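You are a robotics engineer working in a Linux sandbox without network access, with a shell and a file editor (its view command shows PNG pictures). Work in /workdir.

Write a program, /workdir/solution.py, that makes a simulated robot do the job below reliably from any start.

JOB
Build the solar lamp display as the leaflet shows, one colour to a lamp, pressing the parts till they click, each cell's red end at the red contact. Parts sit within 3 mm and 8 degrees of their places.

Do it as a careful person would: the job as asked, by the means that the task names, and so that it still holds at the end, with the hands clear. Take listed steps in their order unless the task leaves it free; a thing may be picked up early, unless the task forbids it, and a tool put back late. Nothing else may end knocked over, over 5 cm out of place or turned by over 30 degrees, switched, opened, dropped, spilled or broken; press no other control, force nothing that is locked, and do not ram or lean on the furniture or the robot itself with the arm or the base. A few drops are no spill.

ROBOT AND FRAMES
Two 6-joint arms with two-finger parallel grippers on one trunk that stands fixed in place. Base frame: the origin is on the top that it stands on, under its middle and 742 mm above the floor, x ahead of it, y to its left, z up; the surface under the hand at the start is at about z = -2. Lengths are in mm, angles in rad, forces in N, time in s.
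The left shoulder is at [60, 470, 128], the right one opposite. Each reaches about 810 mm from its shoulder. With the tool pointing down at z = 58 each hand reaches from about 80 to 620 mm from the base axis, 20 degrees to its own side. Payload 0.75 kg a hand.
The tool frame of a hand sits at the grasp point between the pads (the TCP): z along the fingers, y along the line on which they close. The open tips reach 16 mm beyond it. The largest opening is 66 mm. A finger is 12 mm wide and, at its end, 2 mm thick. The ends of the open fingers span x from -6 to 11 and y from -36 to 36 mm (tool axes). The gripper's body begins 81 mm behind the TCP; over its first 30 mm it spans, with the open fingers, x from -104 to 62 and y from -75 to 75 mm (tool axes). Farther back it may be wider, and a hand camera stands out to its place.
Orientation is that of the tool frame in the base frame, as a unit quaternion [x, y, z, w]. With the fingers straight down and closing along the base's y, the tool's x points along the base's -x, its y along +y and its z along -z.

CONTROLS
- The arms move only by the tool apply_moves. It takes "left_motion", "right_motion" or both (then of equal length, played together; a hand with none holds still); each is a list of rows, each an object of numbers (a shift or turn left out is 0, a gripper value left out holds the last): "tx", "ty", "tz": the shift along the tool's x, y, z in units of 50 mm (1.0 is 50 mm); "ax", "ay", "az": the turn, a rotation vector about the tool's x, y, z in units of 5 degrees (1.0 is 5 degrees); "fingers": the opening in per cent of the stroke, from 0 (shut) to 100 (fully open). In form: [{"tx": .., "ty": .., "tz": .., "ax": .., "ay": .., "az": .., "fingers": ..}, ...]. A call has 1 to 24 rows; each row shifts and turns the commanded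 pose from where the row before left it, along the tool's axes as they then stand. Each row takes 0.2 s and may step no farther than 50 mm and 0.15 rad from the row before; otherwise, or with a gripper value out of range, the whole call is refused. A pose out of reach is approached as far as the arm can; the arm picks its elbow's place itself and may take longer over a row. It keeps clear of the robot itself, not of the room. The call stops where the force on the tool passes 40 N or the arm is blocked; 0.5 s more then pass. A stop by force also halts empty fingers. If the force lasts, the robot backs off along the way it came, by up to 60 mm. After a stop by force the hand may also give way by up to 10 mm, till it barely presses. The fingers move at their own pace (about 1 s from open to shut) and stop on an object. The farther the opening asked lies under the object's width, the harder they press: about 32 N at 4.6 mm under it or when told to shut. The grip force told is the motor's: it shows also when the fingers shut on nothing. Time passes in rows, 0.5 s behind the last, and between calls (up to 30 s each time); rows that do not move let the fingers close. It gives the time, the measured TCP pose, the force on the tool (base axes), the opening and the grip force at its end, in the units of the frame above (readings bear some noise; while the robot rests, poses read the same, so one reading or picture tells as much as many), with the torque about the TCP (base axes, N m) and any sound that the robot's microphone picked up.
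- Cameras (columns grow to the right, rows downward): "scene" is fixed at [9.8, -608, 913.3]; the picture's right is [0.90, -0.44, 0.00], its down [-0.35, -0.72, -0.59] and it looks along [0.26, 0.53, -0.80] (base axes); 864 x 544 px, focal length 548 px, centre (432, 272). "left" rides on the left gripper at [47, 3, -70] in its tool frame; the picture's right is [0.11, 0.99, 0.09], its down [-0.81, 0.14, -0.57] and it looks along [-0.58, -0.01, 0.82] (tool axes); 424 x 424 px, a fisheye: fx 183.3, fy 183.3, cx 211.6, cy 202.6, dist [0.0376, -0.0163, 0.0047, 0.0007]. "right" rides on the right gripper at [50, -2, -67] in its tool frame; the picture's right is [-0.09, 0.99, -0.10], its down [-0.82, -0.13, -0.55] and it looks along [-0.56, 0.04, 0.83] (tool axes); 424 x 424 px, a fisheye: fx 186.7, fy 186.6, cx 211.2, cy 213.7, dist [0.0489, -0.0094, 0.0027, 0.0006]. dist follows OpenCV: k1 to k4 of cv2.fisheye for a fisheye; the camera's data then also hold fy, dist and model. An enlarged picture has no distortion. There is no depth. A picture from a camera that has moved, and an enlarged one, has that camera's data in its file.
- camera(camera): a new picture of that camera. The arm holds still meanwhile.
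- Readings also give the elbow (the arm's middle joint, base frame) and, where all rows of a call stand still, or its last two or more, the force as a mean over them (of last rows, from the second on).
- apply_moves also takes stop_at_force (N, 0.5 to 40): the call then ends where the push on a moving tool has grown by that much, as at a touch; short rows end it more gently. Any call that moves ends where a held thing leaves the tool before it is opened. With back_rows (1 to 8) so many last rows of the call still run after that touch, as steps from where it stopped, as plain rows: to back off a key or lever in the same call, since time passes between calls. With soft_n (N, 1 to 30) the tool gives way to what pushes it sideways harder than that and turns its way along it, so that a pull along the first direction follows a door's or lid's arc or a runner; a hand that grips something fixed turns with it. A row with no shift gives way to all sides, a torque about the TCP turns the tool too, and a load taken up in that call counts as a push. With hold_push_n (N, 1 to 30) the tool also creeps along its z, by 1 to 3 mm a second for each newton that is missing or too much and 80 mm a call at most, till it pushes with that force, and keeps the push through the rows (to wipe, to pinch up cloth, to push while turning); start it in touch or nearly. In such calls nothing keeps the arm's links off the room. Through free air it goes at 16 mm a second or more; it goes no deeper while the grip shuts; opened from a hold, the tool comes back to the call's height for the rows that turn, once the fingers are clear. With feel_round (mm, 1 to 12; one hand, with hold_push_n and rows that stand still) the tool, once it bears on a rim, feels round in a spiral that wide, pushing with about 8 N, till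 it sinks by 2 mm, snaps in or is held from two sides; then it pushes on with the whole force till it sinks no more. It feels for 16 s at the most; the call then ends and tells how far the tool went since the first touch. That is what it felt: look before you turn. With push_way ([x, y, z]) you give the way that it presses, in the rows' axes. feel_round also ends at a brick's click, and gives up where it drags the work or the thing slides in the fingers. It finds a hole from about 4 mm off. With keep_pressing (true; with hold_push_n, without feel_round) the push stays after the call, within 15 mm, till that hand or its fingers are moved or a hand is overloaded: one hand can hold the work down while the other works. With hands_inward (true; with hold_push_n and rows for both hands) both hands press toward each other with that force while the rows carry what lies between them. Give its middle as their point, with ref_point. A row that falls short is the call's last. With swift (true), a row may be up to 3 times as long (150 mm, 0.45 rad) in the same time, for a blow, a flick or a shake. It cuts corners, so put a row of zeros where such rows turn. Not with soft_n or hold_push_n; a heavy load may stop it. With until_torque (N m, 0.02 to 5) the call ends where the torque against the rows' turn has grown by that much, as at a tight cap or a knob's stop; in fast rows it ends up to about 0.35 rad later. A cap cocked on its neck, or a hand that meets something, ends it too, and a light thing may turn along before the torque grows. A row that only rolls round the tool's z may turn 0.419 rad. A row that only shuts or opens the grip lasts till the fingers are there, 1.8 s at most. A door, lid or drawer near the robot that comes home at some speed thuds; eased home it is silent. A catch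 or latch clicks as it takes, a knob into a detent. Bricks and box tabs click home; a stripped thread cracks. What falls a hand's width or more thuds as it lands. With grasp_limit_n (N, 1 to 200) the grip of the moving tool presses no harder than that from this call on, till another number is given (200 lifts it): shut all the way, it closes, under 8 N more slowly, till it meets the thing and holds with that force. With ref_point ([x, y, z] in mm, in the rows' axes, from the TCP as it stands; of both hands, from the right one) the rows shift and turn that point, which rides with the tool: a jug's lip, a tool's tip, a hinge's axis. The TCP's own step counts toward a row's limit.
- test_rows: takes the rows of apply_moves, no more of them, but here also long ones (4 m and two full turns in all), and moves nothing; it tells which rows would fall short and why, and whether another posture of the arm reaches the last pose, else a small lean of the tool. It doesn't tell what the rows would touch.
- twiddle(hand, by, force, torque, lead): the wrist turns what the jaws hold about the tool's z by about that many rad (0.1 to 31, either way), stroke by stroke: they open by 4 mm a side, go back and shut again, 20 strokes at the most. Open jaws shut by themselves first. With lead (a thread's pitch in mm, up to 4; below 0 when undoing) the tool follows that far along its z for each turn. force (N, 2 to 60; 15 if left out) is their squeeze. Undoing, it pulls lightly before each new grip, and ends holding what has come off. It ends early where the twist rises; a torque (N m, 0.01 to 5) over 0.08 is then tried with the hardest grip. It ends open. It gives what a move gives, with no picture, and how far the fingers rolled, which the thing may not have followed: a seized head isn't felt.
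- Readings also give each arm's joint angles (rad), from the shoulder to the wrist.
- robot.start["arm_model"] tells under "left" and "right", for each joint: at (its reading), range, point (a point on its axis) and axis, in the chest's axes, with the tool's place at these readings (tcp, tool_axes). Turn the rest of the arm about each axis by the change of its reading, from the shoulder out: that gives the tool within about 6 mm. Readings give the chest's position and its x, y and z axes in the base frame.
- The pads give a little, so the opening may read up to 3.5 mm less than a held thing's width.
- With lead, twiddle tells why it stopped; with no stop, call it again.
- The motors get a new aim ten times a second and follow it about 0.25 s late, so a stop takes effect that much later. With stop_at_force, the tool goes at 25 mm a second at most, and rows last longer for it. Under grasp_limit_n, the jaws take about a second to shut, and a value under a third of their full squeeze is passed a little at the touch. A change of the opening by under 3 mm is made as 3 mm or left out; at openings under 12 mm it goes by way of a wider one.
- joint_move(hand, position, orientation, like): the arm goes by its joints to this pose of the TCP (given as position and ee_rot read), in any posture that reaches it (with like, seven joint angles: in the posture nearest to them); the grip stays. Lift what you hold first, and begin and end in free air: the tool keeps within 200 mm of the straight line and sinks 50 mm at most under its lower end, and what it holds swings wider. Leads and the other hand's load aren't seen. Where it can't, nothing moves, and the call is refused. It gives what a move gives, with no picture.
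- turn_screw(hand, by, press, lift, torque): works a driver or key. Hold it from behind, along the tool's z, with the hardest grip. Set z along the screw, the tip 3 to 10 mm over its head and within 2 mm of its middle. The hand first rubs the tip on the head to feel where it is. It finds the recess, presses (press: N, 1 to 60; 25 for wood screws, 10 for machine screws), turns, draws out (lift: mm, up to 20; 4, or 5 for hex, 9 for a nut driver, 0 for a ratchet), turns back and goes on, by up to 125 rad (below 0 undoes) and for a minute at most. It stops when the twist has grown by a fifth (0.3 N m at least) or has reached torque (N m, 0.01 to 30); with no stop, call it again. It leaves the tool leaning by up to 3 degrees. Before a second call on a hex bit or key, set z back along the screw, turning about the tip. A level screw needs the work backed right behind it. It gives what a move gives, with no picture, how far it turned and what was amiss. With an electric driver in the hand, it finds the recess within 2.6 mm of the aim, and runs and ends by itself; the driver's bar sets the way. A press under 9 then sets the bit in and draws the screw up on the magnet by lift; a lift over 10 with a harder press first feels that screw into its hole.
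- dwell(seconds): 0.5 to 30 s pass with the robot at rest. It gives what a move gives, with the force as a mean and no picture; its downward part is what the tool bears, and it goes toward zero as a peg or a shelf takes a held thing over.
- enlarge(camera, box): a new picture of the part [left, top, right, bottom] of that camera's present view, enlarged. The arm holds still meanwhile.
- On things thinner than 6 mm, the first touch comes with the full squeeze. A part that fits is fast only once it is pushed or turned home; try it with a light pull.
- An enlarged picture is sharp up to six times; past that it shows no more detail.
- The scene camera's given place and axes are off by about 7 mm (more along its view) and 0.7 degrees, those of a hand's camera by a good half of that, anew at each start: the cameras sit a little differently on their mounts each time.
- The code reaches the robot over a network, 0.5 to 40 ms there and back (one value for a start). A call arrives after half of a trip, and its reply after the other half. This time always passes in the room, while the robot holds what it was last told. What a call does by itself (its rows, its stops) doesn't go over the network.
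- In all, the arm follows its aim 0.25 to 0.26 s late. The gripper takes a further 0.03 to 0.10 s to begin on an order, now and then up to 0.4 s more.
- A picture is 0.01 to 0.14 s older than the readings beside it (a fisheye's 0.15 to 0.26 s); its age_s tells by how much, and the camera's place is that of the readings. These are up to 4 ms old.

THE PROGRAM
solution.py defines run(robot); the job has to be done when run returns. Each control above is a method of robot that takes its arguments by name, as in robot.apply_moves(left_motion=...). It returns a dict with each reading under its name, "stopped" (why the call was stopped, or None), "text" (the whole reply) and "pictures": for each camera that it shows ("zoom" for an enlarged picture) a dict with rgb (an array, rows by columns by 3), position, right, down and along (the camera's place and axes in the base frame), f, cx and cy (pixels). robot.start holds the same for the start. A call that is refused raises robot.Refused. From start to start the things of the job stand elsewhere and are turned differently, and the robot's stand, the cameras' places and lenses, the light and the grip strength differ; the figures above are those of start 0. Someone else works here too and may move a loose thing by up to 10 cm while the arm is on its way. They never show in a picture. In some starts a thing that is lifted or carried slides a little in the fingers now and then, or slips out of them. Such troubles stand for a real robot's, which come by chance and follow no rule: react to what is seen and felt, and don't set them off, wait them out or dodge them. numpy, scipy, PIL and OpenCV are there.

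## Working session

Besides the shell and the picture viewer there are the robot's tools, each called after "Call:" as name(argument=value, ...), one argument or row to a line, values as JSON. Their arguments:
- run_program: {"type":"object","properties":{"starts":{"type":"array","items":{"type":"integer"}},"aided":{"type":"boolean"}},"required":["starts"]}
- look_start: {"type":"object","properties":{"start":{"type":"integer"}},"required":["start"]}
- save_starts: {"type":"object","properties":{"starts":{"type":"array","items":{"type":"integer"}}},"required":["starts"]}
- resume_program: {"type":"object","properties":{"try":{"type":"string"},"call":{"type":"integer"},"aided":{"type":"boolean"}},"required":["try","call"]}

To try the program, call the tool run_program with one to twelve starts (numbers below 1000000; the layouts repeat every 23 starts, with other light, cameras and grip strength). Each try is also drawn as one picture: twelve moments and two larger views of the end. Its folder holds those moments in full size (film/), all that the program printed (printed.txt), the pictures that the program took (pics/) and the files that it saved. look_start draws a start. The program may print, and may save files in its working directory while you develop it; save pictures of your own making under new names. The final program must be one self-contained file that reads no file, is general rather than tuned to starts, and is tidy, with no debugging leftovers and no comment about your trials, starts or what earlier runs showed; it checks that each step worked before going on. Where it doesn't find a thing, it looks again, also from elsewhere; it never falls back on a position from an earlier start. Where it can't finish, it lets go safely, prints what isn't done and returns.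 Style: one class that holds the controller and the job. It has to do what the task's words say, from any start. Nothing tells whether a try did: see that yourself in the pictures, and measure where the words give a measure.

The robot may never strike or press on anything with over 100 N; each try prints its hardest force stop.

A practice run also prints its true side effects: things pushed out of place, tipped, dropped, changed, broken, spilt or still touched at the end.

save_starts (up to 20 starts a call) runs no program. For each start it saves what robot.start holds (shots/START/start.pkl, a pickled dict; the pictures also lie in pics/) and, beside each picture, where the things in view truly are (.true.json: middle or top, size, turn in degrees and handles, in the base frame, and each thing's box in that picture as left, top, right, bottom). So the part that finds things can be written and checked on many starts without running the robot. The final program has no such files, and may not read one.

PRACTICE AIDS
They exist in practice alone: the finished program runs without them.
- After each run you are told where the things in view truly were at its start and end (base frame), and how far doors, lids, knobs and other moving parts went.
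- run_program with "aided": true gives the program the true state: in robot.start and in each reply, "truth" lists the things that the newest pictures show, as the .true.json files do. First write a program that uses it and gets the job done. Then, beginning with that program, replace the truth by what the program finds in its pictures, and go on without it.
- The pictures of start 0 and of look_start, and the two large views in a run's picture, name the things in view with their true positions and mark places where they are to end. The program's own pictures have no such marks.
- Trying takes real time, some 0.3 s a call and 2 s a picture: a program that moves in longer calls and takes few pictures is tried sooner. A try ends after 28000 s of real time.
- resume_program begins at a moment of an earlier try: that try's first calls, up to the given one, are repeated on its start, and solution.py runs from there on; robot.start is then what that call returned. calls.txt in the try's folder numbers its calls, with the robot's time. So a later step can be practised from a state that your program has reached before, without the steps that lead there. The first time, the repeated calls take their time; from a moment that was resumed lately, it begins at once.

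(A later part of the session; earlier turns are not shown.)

```bash
cd /workdir && cat src/70_handling.py
```

```text
    # ------------------------------------------------------------ choosing a grip

    def grips(self, part, hold):
        """The tool's poses in the part's frame for a hold, a row of 24 spins for each lean, and their costs."""
        poses = np.array([shift(hold.point * self.scale) @ hold.across @ turn((180 + lean) * DEG * Y)
                          @ shift(hold.reach * Z - TIP) for lean in hold.leans])
        odd = (np.abs(hold.leans) if part.kind == 'cell' else np.array(hold.leans)) - hold.lean
        costs = np.minimum((odd / 25) ** 2, 4 + np.abs(odd) / 25)[:, None] + np.zeros(24)
        if part.kind == 'sign':
            costs[:, np.arange(24) % 12 > 0] = np.inf
        return SPIN_STEPS @ poses[:, None], costs

    def rate_grips(self, arm, part, pose, grips, opening, rise):
        """What it costs to come down from this height to each grip, with the part at the pose."""
        sunk = max(self.table - carry(pose, corners_of(part.shape))[:, 2].min(), 0)
        tools = (shift(sunk * Z) @ pose @ grips).reshape(-1, 4, 4)
        roll = np.abs(tools[:, 2, 1])
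        mates = [other for other in self.parts if other.built and length((other.pose - pose)[:2, 3]) < 25]
        costs = np.where((roll < (0.3 if mates else 0.6)) & (tools[:, 2, 2] < 0.6), (4 * roll) ** 2, np.inf)
        for height in (1, rise):
            left = np.isfinite(costs)
            if left.any():
                costs[left] += self.rate(arm, shift(height * Z) @ tools[left], hand_balls(opening), [part] + mates)[1]
        return costs.reshape(grips.shape[:-2])

    def plan(self, part, start, spot, known, arms=None, holds=None):
        """The best arm and grip to take the part from a pose to a spot on the table or, with none, to its seat."""
        goal, rise = (self.stand.pose @ part.seat, part.depth + 25) if spot is None else (spot, LIFT)
        best = Record(cost=np.inf)
        for hold, margin, arm in itertools.product(holds or part.holds, (16, 8), arms or self.arms):
            width, extra = hold.width * self.scale, hold.cost + 1.5 * (margin < 16)
            if extra >= best.cost or spot is None and not hold.final or margin < 16 and width > 40:
                continue
            (grips, costs), opening = self.grips(part, hold), min(width + margin, WIDEST)

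            def rated(pose, height):
                key = (id(hold), margin, arm.name, pose.tobytes())
                if key not in known:
                    known[key] = self.rate_grips(arm, part, pose, grips, opening, height)
                return known[key]

            costs = extra + costs + rated(start, LIFT)
            if costs.min() < best.cost:
                costs += np.min([np.roll(rated(goal, rise), spin, 1) for spin in range(0, 24, 24 // part.folds)], 0)
            if costs.min() < best.cost:
                best = Record(cost=costs.min(), arm=arm, grip=grips.reshape(-1, 4, 4)[costs.argmin()],
                              width=width, opening=opening, spot=spot, taker=None)
        return best

    def free_spots(self, part, tilts):
        """Poses in which the part could be put down at these tilts, on the clearest patches of the table."""
        places = np.array(list(itertools.product(range(120, 561, 20), range(-440, 441, 20), [self.table])))
        room = np.min([distance_to(hull, places + 10 * Z) for hull in self.obstacles(None, [part])[1:]], 0)
        room -= length(corners_of(part.shape) - middle_of(part.shape)).max()
        worth = np.where(room >= min(15, room.max()), np.minimum(room, 70) - 0.15 * length(places - (250, 0, 0)), -np.inf)
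        spots = []
        for _ in range(5):
            if np.isfinite(worth.max()):
                place = places[worth.argmax()]
                worth[length(places - place) < 150] = -np.inf
                spots += [resting(part, tilt, angle * DEG, place) for tilt in tilts
                          for angle in range(0, 360, 30 if tilt % 180 or part.folds < 24 else 360)]
        return spots

    def choose(self, part, pose):
        """The plan for a part at this pose: straight to its seat, or first to the other hand or to a better spot."""
        known = {}
        best = self.plan(part, pose, None, known)
        for giver, taker in (self.arms, self.arms[::-1]) if part.kind == 'sign' else ():
            first = self.plan(part, pose, pose, known, [giver], OFFERS)
            second = self.plan(part, self.stand.pose @ part.seat, None, known, [taker])
            first.cost, first.taker = DETOUR + first.cost / 4 + second.cost, taker
            best = min(best, first, key=lambda each: each.cost)
        for spot in self.free_spots(part, part.rests) if best.cost > DETOUR else ():
            first = self.plan(part, pose, spot, known)
            first.cost += DETOUR
            if first.cost < best.cost:
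                first.cost += min(self.plan(part, spot, None, known).cost, 50)
                best = min(best, first, key=lambda each: each.cost)
        return best

    # ------------------------------------------------------------ taking and carrying a part

    def close_up(self, arm, part, pose, margin):
        points = carry(pose, corners_of(part.shape))
        return self.picture(arm, points + margin * unit(points - points.mean(0)))

    def lose(self, part, pose, trouble):
        part.pose, part.last = None, carry(pose, middle_of(part.shape))
        raise RuntimeError('the %s %s' % (part.name, trouble))

    def lift(self, arm, height):
        """Raises the hand straight up, as far towards this height as the arm reaches."""
        poses = np.array([shift(share * height * Z) @ self.tool(arm) for share in (1, 0.8, 0.6, 0.4)])
        return self.slide(arm, poses[np.argmax(np.isfinite(strain(postures_for(arm.shoulder, poses))))], 8)

    def check_hold(self, arm):
        """Makes sure that the fingers still have their load between them."""
        part, width = arm.load, arm.plan.width
        if not max(width - 5, 1) < self.gap(arm) < width + 3:
            pose, arm.load = self.tool(arm) @ inverse(arm.grip), None
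            self.grip(arm, arm.plan.opening)
            self.lift(arm, LIFT)
            self.lose(part, pose, 'is not in the fingers')

    def pick(self, part, plan):
        """Looks at the part twice on the way down to it, takes it and lifts it."""
        arm, views, expected = plan.arm, [], part.pose
        self.grip(arm, plan.opening)
        self.travel(arm, postures_for(arm.shoulder, shift(LIFT * Z) @ part.pose @ plan.grip))
        for spread in (leeway(2 * DEG, 3), leeway(1 * DEG, 1.5)):
            views.insert(0, self.close_up(arm, part, part.pose, 15))
            found = self.match(part, views[:1], part.pose, spread)
            KEEP('pick', view=views[0], part=part.name, pose=found.pose)  #D
            LOG('  see', round(found.score, 2), round(found.merit, 2), found.pivot, (found.pose - part.pose)[:3, 3], turn_of(found.pose @ inverse(part.pose)) / DEG)  #D
            if found.score < 0.4 or found.merit < 0.25:
                self.lift(arm, LIFT * (len(views) - 1))
                self.lose(part, part.pose, 'is not where it was')
            part.pose = self.match(part, views, found.pose, leeway(1 * DEG, 1.5), 50).pose
            goal = part.pose @ plan.grip
            if length((goal - expected @ plan.grip) @ (0, 0, -50, 1)) > 14:
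                self.lift(arm, LIFT * (len(views) - 1))
                raise RuntimeError('the %s lies a little differently' % part.name)
            if len(views) == 1:
                clear = carry(part.pose, corners_of(part.shape))[:, 2].max() - carry(goal, TIP)[2] + 6
                self.settle(arm, shift(min(clear, LIFT) * Z) @ goal, TIP, 0.5 + (plan.opening - plan.width) / 20)
        self.slide(arm, goal, 6)
        LOG('  down', carry(self.tool(arm), TIP) - carry(goal, TIP))  #D
        if 1.8 < length(carry(self.tool(arm), TIP) - carry(goal, TIP)) < 5:
            self.rebase(arm, postures_for(arm.shoulder, goal), 0.7)
            self.slide(arm, shift(3 * Z) @ goal)
            self.slide(arm, goal)
        if length(carry(self.tool(arm), TIP) - carry(goal, TIP)) > 4:
            self.lift(arm, LIFT)
            raise RuntimeError('the fingers did not get round the %s' % part.name)
        self.grip(arm, 0)
        grip = inverse(part.pose) @ self.tool(arm)
        arm.grip = grip @ shift((inverse(grip) @ plan.grip)[1, 3] * Y)
        arm.load, arm.plan, part.pose, part.snapped = part, plan, None, False
        LOG('  gap', self.gap(arm), round(plan.width, 1), self.reading[arm.name + '_grasp_force'], carry(self.tool(arm), TIP) - carry(goal, TIP))  #D
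        self.check_hold(arm)
        for giver in self.arms:
            if giver is not arm and giver.load:
                self.grip(giver, giver.plan.opening)
                giver.load = None
                self.slide(giver, self.tool(giver) @ shift(-50 * Z))
        if not self.lift(arm, max(LIFT, part.depth + 15)):
            raise RuntimeError('the %s did not come up' % part.name)
        self.check_hold(arm)

    def bring(self, arm, goal, rise, aside=False):
        """Carries the load to this height over the goal. Gives the spin with which it is to arrive.

        With aside, a load that would hide the goal from the camera stops short of it.
        """
        part = arm.load
        spins = SPIN_STEPS[::24 // part.folds]
        costs = self.rate_grips(arm, part, goal, spins @ arm.grip, arm.plan.opening, rise)
        costs += 0.1 * length(postures_for(arm.shoulder, goal @ spins @ arm.grip) - self.posture(arm))
        if not np.isfinite(costs.min()):
            raise RuntimeError('the %s cannot get there in this grip' % part.name)
        tool = shift(rise * Z) @ goal @ spins[costs.argmin()] @ arm.grip
        steep = unit((tool @ arm.mount)[:3, 3] - carry(tool, TIP))[2]
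        step = aside * np.clip(110 * (steep - 0.62), 0, 45) * unit(-tool[:3, 0] * (1, 1, 0))
        postures, rates = self.rate(arm, np.array([shift(share * step) @ tool for share in (1, 0.5, 0)]),
                                    self.balls(arm, 10))
        self.travel(arm, postures[np.argmin(np.minimum(rates, (9, 9, 3)) + (0, 1, 2))])
        return spins[costs.argmin()]

    def view_load(self, arm):
        """Measures how the part lies in the hand."""
        self.rest()
        self.check_hold(arm)
        part, tool = arm.load, self.tool(arm)
        held = tool @ inverse(arm.grip)
        view = self.close_up(arm, part, held, 10)
        fits = [fit(part.shape, [view], held, leeway(np.array([1.5, 3 * wide, 1.5]) * DEG,
                                                     (2 * wide, 0.6, 2 * wide), tool), (), 600 * wide)
                for wide in (1, 3)]
        found = fits[int(fits[1].score > fits[0].score + 0.06)]
        KEEP('held', view=view, part=part.name, pose=found.pose)  #D
        LOG('  held', round(found.score, 2), (found.pivot - carry(held, middle_of(part.shape))) @ tool[:3, :3], turn_of(found.pose @ inverse(held)) @ tool[:3, :3] / DEG)  #D
        if found.score < 0.3:
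            raise RuntimeError('the %s is not seen well in the hand' % part.name)
        arm.grip = inverse(found.pose) @ tool
        if length(turn_of(found.pose @ inverse(held))) > 6 * DEG:
            raise RuntimeError('the %s has slid in the fingers' % part.name)

    def release(self, arm):
        """Takes the push off the arm and opens the fingers."""
        posture = self.posture(arm)
        self.drive(arm, [posture - arm.offsets + lead(posture, 0)])
        self.grip(arm, arm.plan.opening)
        arm.load.pose, arm.load = self.tool(arm) @ inverse(arm.grip), None

    def put_down(self, arm, spot=None):
        """Sets the load on the table, at the given spot or at the one that suits its grip best."""
        if spot is None:
            spins = SPIN_STEPS[::24 // arm.load.folds] @ arm.grip
            options = [(extra + self.rate_grips(arm, arm.load, each, spins, arm.plan.opening, 30).min(), each)
                       for extra, tilts in ((0, arm.load.rests), (20, arm.load.tilts))
                       for each in self.free_spots(arm.load, tilts)]
            spot = min(options, key=lambda each: each[0])[1]
        spot = spot @ self.bring(arm, spot, 30)
        with contextlib.suppress(RuntimeError):
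            self.view_load(arm)
        if arm.load:
            self.settle(arm, shift(10 * Z) @ spot @ arm.grip, TIP, 3)
            self.slide(arm, shift(-3 * Z) @ spot @ arm.grip, 3)
            self.release(arm)
            self.lift(arm, LIFT)

    def pass_on(self, giver):
        """Holds the load out, low over the table if there is room, and lets the other hand take it."""
        part, taker, best = giver.load, giver.plan.taker, (np.inf, None)
        try:
            for height, spot in itertools.product((15, 140, 290), self.free_spots(part, (0,))):
                pose = shift(height * Z) @ spot
                (giver.station,), (cost,) = self.rate(giver, (pose @ giver.grip)[None], self.balls(giver, 14), [part])
                cost += height / 100 + self.rate(giver, (pose @ giver.grip @ shift(-50 * Z))[None], hand_balls(40))[1][0]
                if cost < best[0]:
                    cost += self.plan(part, pose, None, {}, [taker]).cost
                    best = min(best, (cost, giver.station), key=lambda each: each[0])
            if best[1] is None:
                raise RuntimeError('there is no room to hand the %s over' % part.name)
            self.travel(giver, best[1])
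            self.view_load(giver)
            giver.station, part.pose = self.posture(giver), self.tool(giver) @ inverse(giver.grip)
            plan = self.plan(part, part.pose, None, {}, [taker])
            LOG('  pass', round(best[0], 1), round(plan.cost, 1), part.pose[:3, 3], round(heading(part.pose[:, 0]) / DEG), plan.cost < np.inf and round(np.arctan2(plan.grip[2, 0], -plan.grip[2, 2]) / DEG))  #D
            if not np.isfinite(plan.cost):
                raise RuntimeError('the %s hand cannot take the %s over' % (taker.name, part.name))
            self.pick(part, plan)
            taker.station = self.posture(taker)
            self.park(giver)
        finally:
            giver.station = taker.station = part.pose = None

    # ------------------------------------------------------------ seating a part

    def display(self, colours=COLOURS):
        """The shape of the stand with what is built of these lamps."""
        return union(self.stand.shape, *(moved(part.shape, part.seat) for part in self.parts
                                         if part.built and part.colour in colours))

    def follow_stand(self, arm):
        """Finds the stand again from high above, in case it has been moved."""
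        earlier = []
        for _ in range(3):
            self.face(carry(self.stand.pose, STAND_TOP * Z), 430, 25 * DEG, [arm], earlier)
            view, pose = self.picture(arm), self.stand.pose
            for spread in (leeway(np.array([0.3, 0.3, 10]) * DEG, (45, 45, 2)), leeway(0.5 * DEG, 4)):
                found = fit(self.display(), [view], pose, spread, guesses=12000)
                pose = found.pose
            LOG('  follow stand', round(found.score, 2), (pose - self.stand.pose)[:3, 3])  #D
            if found.score > 0.4:
                self.stand.pose = level(pose, self.table)
                for part in self.parts:
                    part.pose = self.stand.pose @ part.seat if part.built else part.pose
                return

    def view_seat(self, arm):
        """Gives the seat of the load as this hand sees it: first by the whole stand, then by the seat itself."""
        part = arm.load
        screens = moved_solids(part.shape, self.tool(arm) @ inverse(arm.grip))
        mouth = carry(part.seat, middle_of(part.shape)) * (1, 1, 0) + (part.seat[2, 3] + part.depth) * Z
        view = self.picture(arm)
        whole = fit(self.display(), [view], self.stand.pose, leeway(0.7 * DEG, 2.5), screens, 1500)
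        KEEP('whole', view=view, part=part.name, pose=whole.pose)  #D
        view = self.picture(arm, carry(whole.pose, mouth + 38 * np.vstack([spokes(8), 0.3 * Z, -Z])))
        lamp = self.display([part.colour])
        near = length(lamp.points - mouth) < 50
        lamp.points, lamp.vectors, lamp.crease = lamp.points[near], lamp.vectors[near], lamp.crease[near]
        close = fit(lamp, [view], whole.pose, leeway(0.2 * DEG, 1.2), screens)
        KEEP('local', view=view, part=part.name, pose=close.pose, shape=lamp, held=self.tool(arm) @ inverse(arm.grip))  #D
        LOG('  seat', round(whole.score, 2), round(close.score, 2), close.count, carry(whole.pose, mouth) - carry(self.stand.pose, mouth), turn_of(whole.pose @ inverse(self.stand.pose)) / DEG, carry(close.pose, mouth) - carry(whole.pose, mouth))  #D
        if whole.score < 0.35 or close.score < 0.25:
            self.follow_stand(arm)
            raise RuntimeError('the seat of the %s was not seen' % part.name)
        return close.pose @ part.seat

    def press(self, arm, goal, most, slack):
        """Takes the tool down to the goal, pressing harder and harder where it sticks, up to a force.

        It ends at a click, or with the tool no more than the slack above the goal. Tells whether it ended so.
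        """
        for force in range(0, most + 1, 6):
            bend = bending(link_frames(arm.shoulder, self.posture(arm)), carry(self.tool(arm), TIP), -force * Z)
            free = self.slide(arm, goal, 4, bend=bend)
            height = (carry(self.tool(arm), TIP) - carry(goal, TIP))[2]
            LOG('  press', force, self.snap, self.reading[arm.name + '_force'], carry(self.tool(arm), TIP) - carry(goal, TIP))  #D
            if self.snap or height < slack:
                return True
            if not free or self.reading[arm.name + '_force'][2] > 30:
                break
        return False

    def push_home(self, arm, part, seat):
        """Presses a part that sits loose in its seat with the fingertips; on a lens they bear inside the rim."""
        LOG('  push home')  #D
        points = carry(seat, corners_of(part.shape))
        top = np.r_[carry(seat, middle_of(part.shape))[:2], points[:, 2].max()]
        self.lift(arm, max(top[2] + 14 - carry(self.tool(arm), TIP)[2], 0))
        self.grip(arm, 32 * self.scale * (part.kind == 'lens'))
        tool = self.tool(arm)
        corner = TIP if part.kind == 'lens' else TIP - 5 * np.clip(5 * tool[2, 0], -1, 1) * X
        touch = shift(top - carry(tool, corner)) @ tool
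        self.settle(arm, shift(8 * Z) @ touch, corner, 1.2)
        self.press(arm, shift((-9 if part.kind == 'lens' else 0) * Z) @ touch, 48, -7)

    def insert(self, arm):
        """Lines the load up over its seat, lowers it, presses it till it clicks and lets go."""
        part = arm.load
        spin = self.bring(arm, self.stand.pose @ part.seat, part.depth + 22, True)
        tolerance = 0.6 if part.kind == 'sign' else 1.1
        nose = middle_of(part.shape) * (part.kind == 'cell')

        def tool_at(height):
            return shift(height * Z) @ seat @ spin @ arm.grip

        def offset():
            return carry(self.tool(arm) @ inverse(arm.grip), nose) - carry(seat, nose)

        for _ in range(2):
            self.view_load(arm)
            seat = self.view_seat(arm)
            aside = length(offset()[:2])
            if aside > tolerance or offset()[2] > part.depth + 12:
                self.settle(arm, tool_at(part.depth + 8), carry(inverse(arm.grip), nose), tolerance)
            if aside > 12 and part.kind != 'cell':
                break
        LOG('  hover', offset() - part.depth * Z)  #D
        self.snap = False
        entered = part.kind == 'head' or self.press(arm, tool_at(part.depth - 7), 12, 3.5)
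        if entered and not self.snap:
            self.press(arm, tool_at(0), {'sign': 12, 'cell': 18}.get(part.kind, 48), -2.5)
        if not self.snap and offset()[2] > (6 if part.kind == 'cell' else 3):
            self.lift(arm, part.depth + 15 - offset()[2])
            raise RuntimeError('the %s did not go into its seat' % part.name)
        self.release(arm)
        if not self.snap and part.kind != 'sign':
            self.push_home(arm, part, seat)
        part.snapped = self.snap or part.kind == 'sign'
        self.lift(arm, 45)
        self.inspect(arm, part, seat)

    def inspect(self, arm, part, seat):
        """Looks whether the part is at its seat. It is built if it has clicked and is seen to be home."""
        view = self.close_up(arm, part, seat, 15)
        fits = [self.match(part, [view], shift(rise * Z) @ seat, leeway(2 * DEG, (1.5, 1.5, 1.5 + rise)))
                for rise in (0, part.depth / 3)]
        found = fits[int(fits[1].score > fits[0].score + 0.1)]
        miss = found.pivot - carry(seat, middle_of(part.shape))
        KEEP('after', view=view, part=part.name, pose=found.pose)  #D
        LOG('  after', round(found.score, 2), round(found.merit, 2), miss, turn_of(found.pose @ inverse(seat)) / DEG)  #D
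        if found.score < 0.35:
            self.lose(part, seat, 'is not seen at its seat')
        part.built = part.snapped and length(miss) < 4 and length(turn_of(found.pose @ inverse(seat))) < 7 * DEG
        part.pose = self.stand.pose @ part.seat if part.built else found.pose

    # ------------------------------------------------------------ the job

    def relocate(self, part):
        """Looks for a part that is missing: at its seat if it was last there, near its last place, then all over."""
        seat, earlier = self.stand.pose @ part.seat, []
        middle = carry(seat, middle_of(part.shape))
        while part.pose is None and part.last is not None and length(part.last - middle) < 90 and len(earlier) < 2:
            arm = self.face(middle, 200, 45 * DEG, self.arms, earlier)
            with contextlib.suppress(RuntimeError):
                self.inspect(arm, part, seat)
        self.find([part], part.last)
        if part.pose is None:
            raise LookupError('the %s was not found' % part.name)

    def fetch(self, part):
        """Takes the part up; of the cells, the one that is easiest to take."""
        alike = [other for other in self.parts if other is part
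                 or other.kind == part.kind == 'cell' and not other.built and other.pose is not None]
        plan, other = min(((self.choose(part, other.pose), other) for other in alike), key=lambda each: each[0].cost)
        part.pose, other.pose = other.pose, part.pose
        LOG(part.name, 'cost', round(plan.cost, 1), *((plan.arm.name, 'lean', round(np.arctan2(plan.grip[2, 0], -plan.grip[2, 2]) / DEG), 'open', round(plan.opening), 'RELAY %s' % plan.spot[:3, 3] if plan.spot is not None else '') if plan.cost < np.inf else ()))  #D
        if not np.isfinite(plan.cost):
            raise LookupError('no hand can take the %s' % part.name)
        self.pick(part, plan)

    def build(self, part):
        """Works on the part till it is home. After each mishap it goes on from what it then finds."""
        mishaps = 0
        for _ in range(24):
            arm = next((arm for arm in self.arms if arm.load), None)
            try:
                if arm and mishaps:
                    self.ask('dwell', seconds=1.5)
                    self.check_hold(arm)
                if arm and arm.plan.taker and mishaps < 4:
                    self.pass_on(arm)
                elif arm and (arm.plan.spot is not None or mishaps >= 4):
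                    self.put_down(arm, None if mishaps else arm.plan.spot)
                elif arm:
                    self.insert(arm)
                elif part.pose is None:
                    self.relocate(part)
                else:
                    mishaps = 0
                    self.fetch(part)
            except RuntimeError as trouble:
                print('Trying again: %s.' % trouble)
                LOG('TROUBLE', trouble)  #D
                mishaps += 1
            if part.built:
                TRUE(self, part); STATE(self, part.name)  #D
                return
        raise LookupError('the %s could not be seated' % part.name)

    def withdraw(self):
        """Puts down what the hands still hold and takes them clear of the display."""
        for arm in self.arms:
            for _ in range(3):
                with contextlib.suppress(RuntimeError, self.robot.Refused):
                    if arm.load:
                        self.put_down(arm)
                    self.park(arm)

    def work(self):
        try:
            if not self.surveyed:
                self.calibrate()
                self.read_leaflet()
                self.find_rack()
                self.list_parts()
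                self.find(self.parts)
                self.surveyed = True
                STATE(self, 'surveyed')  #D
            for part in self.parts:
                if not part.built:
                    self.build(part)
        except (RuntimeError, LookupError, self.robot.Refused) as trouble:
            print('Stopping: %s.' % trouble)
            LOG('STOPPING', traceback.format_exc())  #D
        self.withdraw()
        missing = [part.name for part in self.parts if not part.built] if self.parts else ['the whole display']
        print('Not done: %s.' % ', '.join(missing) if missing else 'The display is built.')
```

```bash
cd /workdir && cat src/10_geometry.py src/20_shapes.py src/30_catalogue.py
```

```text
"""Builds the solar lamp display with two arms.

Every thing on the table has a small solid model. Its pose is found by laying the model's
edges on the edges of a picture. Lengths are in mm, angles in rad, poses are 4 x 4 matrices.
"""
import contextlib
import itertools
from types import SimpleNamespace as Record

import cv2
import numpy as np
from scipy import ndimage
from scipy.optimize import least_squares
from scipy.spatial import ConvexHull
from scipy.spatial.transform import Rotation

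DEG = np.pi / 180
X, Y, Z = np.eye(3)


# ---------------------------------------------------------------- poses

def turn(vector):
    pose = np.eye(4)
    pose[:3, :3] = cv2.Rodrigues(np.asarray(vector, float))[0]
    return pose


def shift(vector):
    pose = np.eye(4)
    pose[:3, 3] = vector
    return pose


def inverse(pose):
    result = np.eye(4)
    result[:3, :3] = pose[:3, :3].T
    result[:3, 3] = -pose[:3, :3].T @ pose[:3, 3]
    return result


def carry(pose, points):
    return np.asarray(points, float) @ pose[:3, :3].T + pose[:3, 3]


def turn_of(pose):
    return Rotation.from_matrix(pose[:3, :3]).as_rotvec()


def turn_about(point, vector):
    return shift(point) @ turn(vector) @ shift(-np.asarray(point))


def length(vectors):
    return np.linalg.norm(vectors, axis=-1)


def unit(vectors):
    return vectors / (length(vectors)[..., None] + 1e-12)


def swing(start, end):
    """The shortest turn from one direction to another, as a rotation vector."""
    axis = np.cross(start, end)
    return unit(axis) * np.arctan2(length(axis), np.dot(start, end))


def heading(vector):
    return np.arctan2(vector[1], vector[0])


def level(pose, height):
    """The pose set upright at this height."""
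    return shift([pose[0, 3], pose[1, 3], height]) @ turn(heading(pose[:, 0]) * Z)


def wrap(angle, period=2 * np.pi):
    return (angle + period / 2) % period - period / 2


# ---------------------------------------------------------------- solid models
# A shape is a list of convex solids and a list of edge samples. Each sample has a point, a
# tangent, the normals of the two faces that meet there, and a weight for the case that both
# faces are seen.

def shape_of(points, tangents, faces_a, faces_b, crease, corners=None, colour=None):
    vectors = np.stack(np.broadcast_arrays(points, tangents, faces_a, faces_b)[1:], 1)
    solids = []
    if corners is not None:
        planes = np.unique(ConvexHull(corners).equations.round(4), axis=0)
        solids.append(Record(corners=corners, planes=planes, colour=colour))
    return Record(points=points, vectors=vectors, crease=np.full(len(points), crease, float),
                  solids=solids)


def union(*shapes):
    return Record(points=np.concatenate([s.points for s in shapes]),
                  vectors=np.concatenate([s.vectors for s in shapes]),
                  crease=np.concatenate([s.crease for s in shapes]),
                  solids=[solid for s in shapes for solid in s.solids])


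def moved_solids(shape, pose, scale=1.0):
    solids = []
    for solid in shape.solids:
        normals = solid.planes[:, :3] @ pose[:3, :3].T
        offsets = solid.planes[:, 3] * scale - normals @ pose[:3, 3]
        solids.append(Record(corners=carry(pose, solid.corners * scale),
                             planes=np.c_[normals, offsets], colour=solid.colour))
    return solids


def moved(shape, pose, scale=1.0):
    return Record(points=carry(pose, shape.points * scale), vectors=shape.vectors @ pose[:3, :3].T,
                  crease=shape.crease, solids=moved_solids(shape, pose, scale))


def corners_of(shape):
    return np.concatenate([solid.corners for solid in shape.solids])


def middle_of(shape):
    return (shape.points.min(0) + shape.points.max(0)) / 2


def spokes(count, phase=0.0):
    angles = (np.arange(count) + phase) * 2 * np.pi / count
    return np.c_[np.cos(angles), np.sin(angles), np.zeros(count)]


def line(start, end, face_a=Z, face_b=None, crease=1.0):
    start, end = np.asarray(start, float), np.asarray(end, float)
    count = int(np.clip(length(end - start), 1, 150))
    points = start + np.outer((np.arange(count) + 0.5) / count, end - start)
    return shape_of(points, unit(end - start), face_a, face_a if face_b is None else face_b, crease)


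def ring(radius, centre, face=Z):
    """A circle drawn on a level face."""
    out = spokes(int(6 * radius))
    return shape_of(centre + radius * out, np.cross(Z, out), face, face, 1.0)


def rectangle(xs, ys, z):
    """A rectangle drawn on a level face."""
    loop = [(xs[0], ys[0], z), (xs[1], ys[0], z), (xs[1], ys[1], z), (xs[0], ys[1], z)]
    return union(*(line(loop[i - 1], loop[i]) for i in range(4)))


def solid_only(corners, colour):
    return shape_of(np.zeros((0, 3)), X, X, X, 0, np.asarray(corners, float), colour)


def block(xs, ys, zs, colour, crease=0.5, top=None):
    """A box. With other x and y spans for its top, it tapers."""
    bits = np.array(list(itertools.product((0, 1), repeat=3)))
    spans = ((xs, ys), top or (xs, ys))
    corners = np.array([(spans[k][0][i], spans[k][1][j], zs[k]) for i, j, k in bits], float)

    def normal(axis, side):
        a, b, c, d = corners[bits[:, axis] == side]
        across = unit(np.cross(d - a, c - b))
        return across * np.sign(across @ (a - corners.mean(0)))

    pieces = [solid_only(corners, colour)]
    for i, j in itertools.combinations(range(8), 2):
        faces = [normal(axis, bits[i, axis]) for axis in np.flatnonzero(bits[i] == bits[j])]
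        if len(faces) == 2:
            pieces.append(line(corners[i], corners[j], *faces, crease))
    return union(*pieces)


def turned(profile, colour, crease=0.4):
    """A convex solid of revolution about z, from (radius, height) pairs going up."""
    profile = np.array(profile, float)
    steps = unit(np.diff(profile, axis=0))
    faces = np.vstack([(0, -1), np.c_[steps[:, 1], -steps[:, 0]], (0, 1)])

    def swept(pair, out):
        return pair[0] * out + pair[1] * Z

    pieces = [solid_only(np.concatenate([swept(p, spokes(20)) for p in profile]), colour)]
    for pair, below, above in zip(profile, faces, faces[1:]):
        out = spokes(max(int(6 * pair[0]), 6))
        pieces.append(shape_of(swept(pair, out), np.cross(Z, out), swept(below, out),
                               swept(above, out), crease * (below @ above < 0.8)))
    out, before, after = spokes(72), spokes(72, -0.5), spokes(72, 0.5)
    for low, high, step, face in zip(profile, profile[1:], steps, faces[1:]):
        count = max(int(length(high - low)), 1)
        for share in (np.arange(count) + 0.5) / count:
            pieces.append(shape_of(swept(low + share * (high - low), out), swept(step, out),
                                   swept(face, before), swept(face, after), 0))
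    return union(*pieces)


def behind(solid, points, eye, margin):
    """Which points the solid, grown by the margin, hides from the eye."""
    centre = solid.corners.mean(0)
    sight = unit(points - eye)
    near = length(np.cross(sight, centre - eye)) < length(solid.corners - centre).max() + 2 * margin
    hidden = np.zeros(len(points), bool)
    if near.any():
        outside = points[near] @ solid.planes[:, :3].T + solid.planes[:, 3] - margin
        closing = (points[near] - eye) @ solid.planes[:, :3].T
        crossing = outside / np.where(np.abs(closing) < 1e-9, 1e-9, closing)
        enter = np.where(closing > -1e-9, crossing, 0).max(1).clip(0)
        leave = np.where(closing > -1e-9, 1, crossing).min(1)
        hidden[near] = enter < leave
    return hidden


def visible_edges(shape, eye, screens=()):
    """Points, tangents and weights of the edges that the eye sees."""
    facing = np.einsum('nij,nj->ni', shape.vectors[:, 1:], eye - shape.points) > 0
    weights = np.where(facing[:, 0] != facing[:, 1], 1.0, facing[:, 0] * shape.crease)
    keep = weights > 0
    points, tangents, weights = shape.points[keep], shape.vectors[keep, 0], weights[keep]
    for solids, margin in ((shape.solids, -0.15), (screens, 1.0)):
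        for solid in solids:
            weights[behind(solid, points, eye, margin)] *= 0.4 * (solid.colour == 'glass')
    keep = weights > 0.1
    return points[keep], tangents[keep], weights[keep]


# ---------------------------------------------------------------- the things of the job
# Sizes are nominal; their common scale is measured on the stand. A part's z axis points up in
# the built lamp, but a cell's points to its red end.

COLOURS = ('orange', 'white', 'black')
STEPS = ('spike', 'tube', 'lens', 'head', 'cell', 'lid')
STAND_TOP = 58
HOLES = (-125, -35, 55)
SLOT = 135
RACK_TOP = 8
STRIPE_PITCH = 4.25
SPINS = {'head': range(0, 180, 20), 'lid': range(0, 90, 18), 'sign': range(0, 180, 20)}
HUES = (('orange',), ('black', 'dark'), ('white', 'glass'), ('green', 'red'), ('yellow',))
TUBE_LENGTHS = {'orange': 64, 'white': 82, 'black': 100}
GLASSES = {'orange': [(14, 20), (25, 52), (25, 58)],
           'white': [(14, 20), (23, 25.6), (28, 40), (26.5, 50), (25, 58)],
           'black': [(22, 20), (25, 23.7), (25, 58)]}


def part_shape(kind, colour):
    if kind == 'spike':
        return union(turned([(1.5, 0), (7.45, 20), (7.45, 50)], colour), turned([(11, 50), (11, 56)], colour),
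                     turned([(8, 56), (8, 77), (5.9, 80)], colour))
    if kind == 'tube':
        top = TUBE_LENGTHS[colour]
        return union(turned([(11, 0), (11, top - 14)], colour), ring(9.5, 0 * Z, -Z),
                     turned([(8.95, top - 14), (8.95, top - 2.2), (7.3, top)], colour))
    if kind == 'lens':
        return union(turned([(14.1, 0), (14.1, 20)], 'dark' if colour == 'black' else colour),
                     turned(GLASSES[colour], 'glass', 1), ring(22, 58 * Z))
    if kind == 'head':
        return union(turned([(20, 0), (21.6, 2), (21.6, 7)], colour), turned([(28, 7), (28, 13.1)], colour),
                     turned([(24.6, 13.1), (24.6, 16), (22.8, 17)], colour),
                     block((15, 18.8), (-5, 5), (17, 29), 'red'), block((-18.8, -15), (-5, 5), (17, 29), None),
                     *(block((-3.8, 3.8), ys, (17, 21.3), colour) for ys in ((7.4, 10.1), (-10.1, -7.4))))
    if kind == 'cell':
        return union(turned([(6.2, 0), (7, 0.8), (7, 19.1)], 'green', 1),
                     turned([(7, 19.1), (7, 26.2), (6.2, 27)], 'red'), turned([(3, 27), (3, 28)], None))
    if kind == 'lid':
        return union(turned([(28.5, 0), (28.5, 21), (26.5, 23)], colour), rectangle((-17, 17), (-17, 17), 23.3),
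                     solid_only(list(itertools.product((-17, 17), (-17, 17), (23, 23.3))), None))
    return union(block((-7.8, 7.8), (-2, 2), (0, 52), 'yellow'), block((-30, 30), (-2, 2), (52, 90), 'yellow'))


def hold_at(height, width, reach, lean, cost=0.0, leans=range(-145, 146, 10), across=0 * Z, final=True, aside=0):
    """A way to hold a part.

    The pads close at this height, on its axis or aside of it, and their tips go past that point by the reach.
    Leans are the angles in degrees between tool and axis; lean is the best. Only a final hold can seat the part.
    """
    return Record(point=np.array([aside, 0, height]), width=width, reach=reach, lean=lean, cost=cost, leans=leans,
                  across=turn(across), final=final)


# Holds near an end of the sign's board, which leave its middle to the other hand.
OFFERS = [hold_at(72, 4, 5, 55, 0, range(15, 76, 10), aside=21), hold_at(72, 4, 5, -65, 1, range(-75, -24, 10), aside=-21)]


def fitting_of(kind, colour):
    """How a part is handled.

    level: its height over the stand's foot when it is home; depth: how far it goes in; folds: how many of its
    turned positions are alike; tilts: how many degrees it may be from upright when loose, and how likely
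    that is; rests: the tilts at which it may be put down.
    """
    tube = TUBE_LENGTHS.get(colour, 0)
    head = STAND_TOP + tube + 43
    if kind == 'spike':
        return dict(level=STAND_TOP - 50, depth=50, folds=24, tilts={83: 1, 95: 1, 0: 0.7}, rests=(83,),
                    holds=[hold_at(68, 16, 6, -55), hold_at(38, 15, 4, -75, 3, final=False)])
    if kind == 'tube':
        return dict(level=STAND_TOP + 6, depth=24, folds=24, tilts={90: 1, 0: 1, 180: 0.7}, rests=(90,),
                    holds=[hold_at(36, 22, 6, -50), hold_at(tube - 22, 22, 6, -50, 0.7), hold_at(18, 22, 5, -50, 1.5)])
    if kind == 'lens':
        height, width, lying = {'orange': (53, 50, 78), 'white': (41, 56, 71), 'black': (48, 50, 90)}[colour]
        return dict(level=STAND_TOP + tube - 8, depth=14, folds=24, tilts={0: 1, 180: 0.7, lying: 0.9},
                    rests=(0, lying), holds=[hold_at(height, width, 6, -25)])
    if kind == 'head':
        return dict(level=head, depth=7, folds=1, tilts={0: 1, 180: 0.6}, rests=(0, 180),
                    holds=[hold_at(10, 56, 3.5, -25)])
    if kind == 'cell':
        leans = [*range(-140, -39, 10), *range(40, 141, 10)]
        return dict(level=head + 24, depth=13, folds=24, tilts={90: 1, 0: 0.7, 180: 0.7}, rests=(90,),
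                    holds=[*(hold_at(14 + off, 14, 3, 90, abs(off) / 3, leans) for off in (0, -6, 6)),
                           hold_at(14, 28, 3.5, 0, 3, (0,), 90 * DEG * X, False)])
    if kind == 'lid':
        return dict(level=head + 13, depth=15, folds=2, tilts={0: 1, 180: 0.6, 90: 0.6}, rests=(0, 180),
                    holds=[hold_at(12, 57, 6, -25)])
    return dict(level=STAND_TOP - 30, depth=30, folds=2, tilts={0: 1, 90: 0.9}, rests=(90,),
                holds=[hold_at(72, 4, 6, -35, leans=range(-85, 86, 10)),
                       hold_at(39, 15.6, 1, -70, 6, (-75, -65, 65, 75), 90 * DEG * Z)])


def resting(part, tilt, angle, place):
    """The pose of a part that lies at this tilt and heading, with its middle over the place."""
    pose = turn(angle * Z) @ turn(tilt * DEG * Y) @ turn(90 * DEG * Z * (part.kind == 'sign'))
    below = np.r_[carry(pose, middle_of(part.shape))[:2], carry(pose, corners_of(part.shape))[:, 2].min()]
    return shift(place - below) @ pose


def stand_shape():
    return union(block((-180, 180), (-55, 55), (0, 56.4), 'wood'),
                 block((-178.3, 178.3), (-53.8, 53.8), (56.4, STAND_TOP), 'green'),
                 *(ring(8, x * X + STAND_TOP * Z) for x in HOLES),
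                 rectangle((SLOT - 8.6, SLOT + 8.6), (-2.7, 2.7), STAND_TOP))


def rack_shape():
    rows = (-39, 21, 81)
    return union(block((-89.5, 89.5), (-112, 112), (0, RACK_TOP), 'wood'),
                 block((-29.2, 10.5), (-68.8, 110.7), (RACK_TOP, 61.6), 'wood'),
                 block((-4.4, 55.2), (-110.8, -84.7), (RACK_TOP, 35.4), 'wood'),
                 *(ring(8.4, np.array([-9.3, y, 61.6])) for y in rows),
                 *(moved(turned([(6.8, RACK_TOP), (6.8, 22.6)], 'wood'), shift([59.3, y, 0])) for y in rows))


SHEET = turn(-90 * DEG * Z) @ turn(57.5 * DEG * X)
PLAN_MIDDLE, PLAN_SCALE = np.array([103, 45, 0]), 0.5217


def leaflet_shape():
    """The leaning sheet with the frames of its panels and of its plan of the display."""
    plan = moved(rectangle((-180, 180), (-55, 55), 0), shift(PLAN_MIDDLE), PLAN_SCALE)
    sheet = union(block((-215.7, 215.7), (0, 307.7), (-1, 0), 'white'), plan,
                  rectangle((-206.5, 206.5), (6.3, 275.5), 0),
                  *(line((-206, y, 0), (206, y, 0)) for y in (95.5, 185.6)),
                  *(line((x, 95 if x else 6, 0), (x, 275, 0)) for x in (-103.6, 0, 103.6)))
    return union(moved(sheet, SHEET), solid_only(list(itertools.product((5, 200), (-216, 216), (-1, 0))), 'white'))
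```

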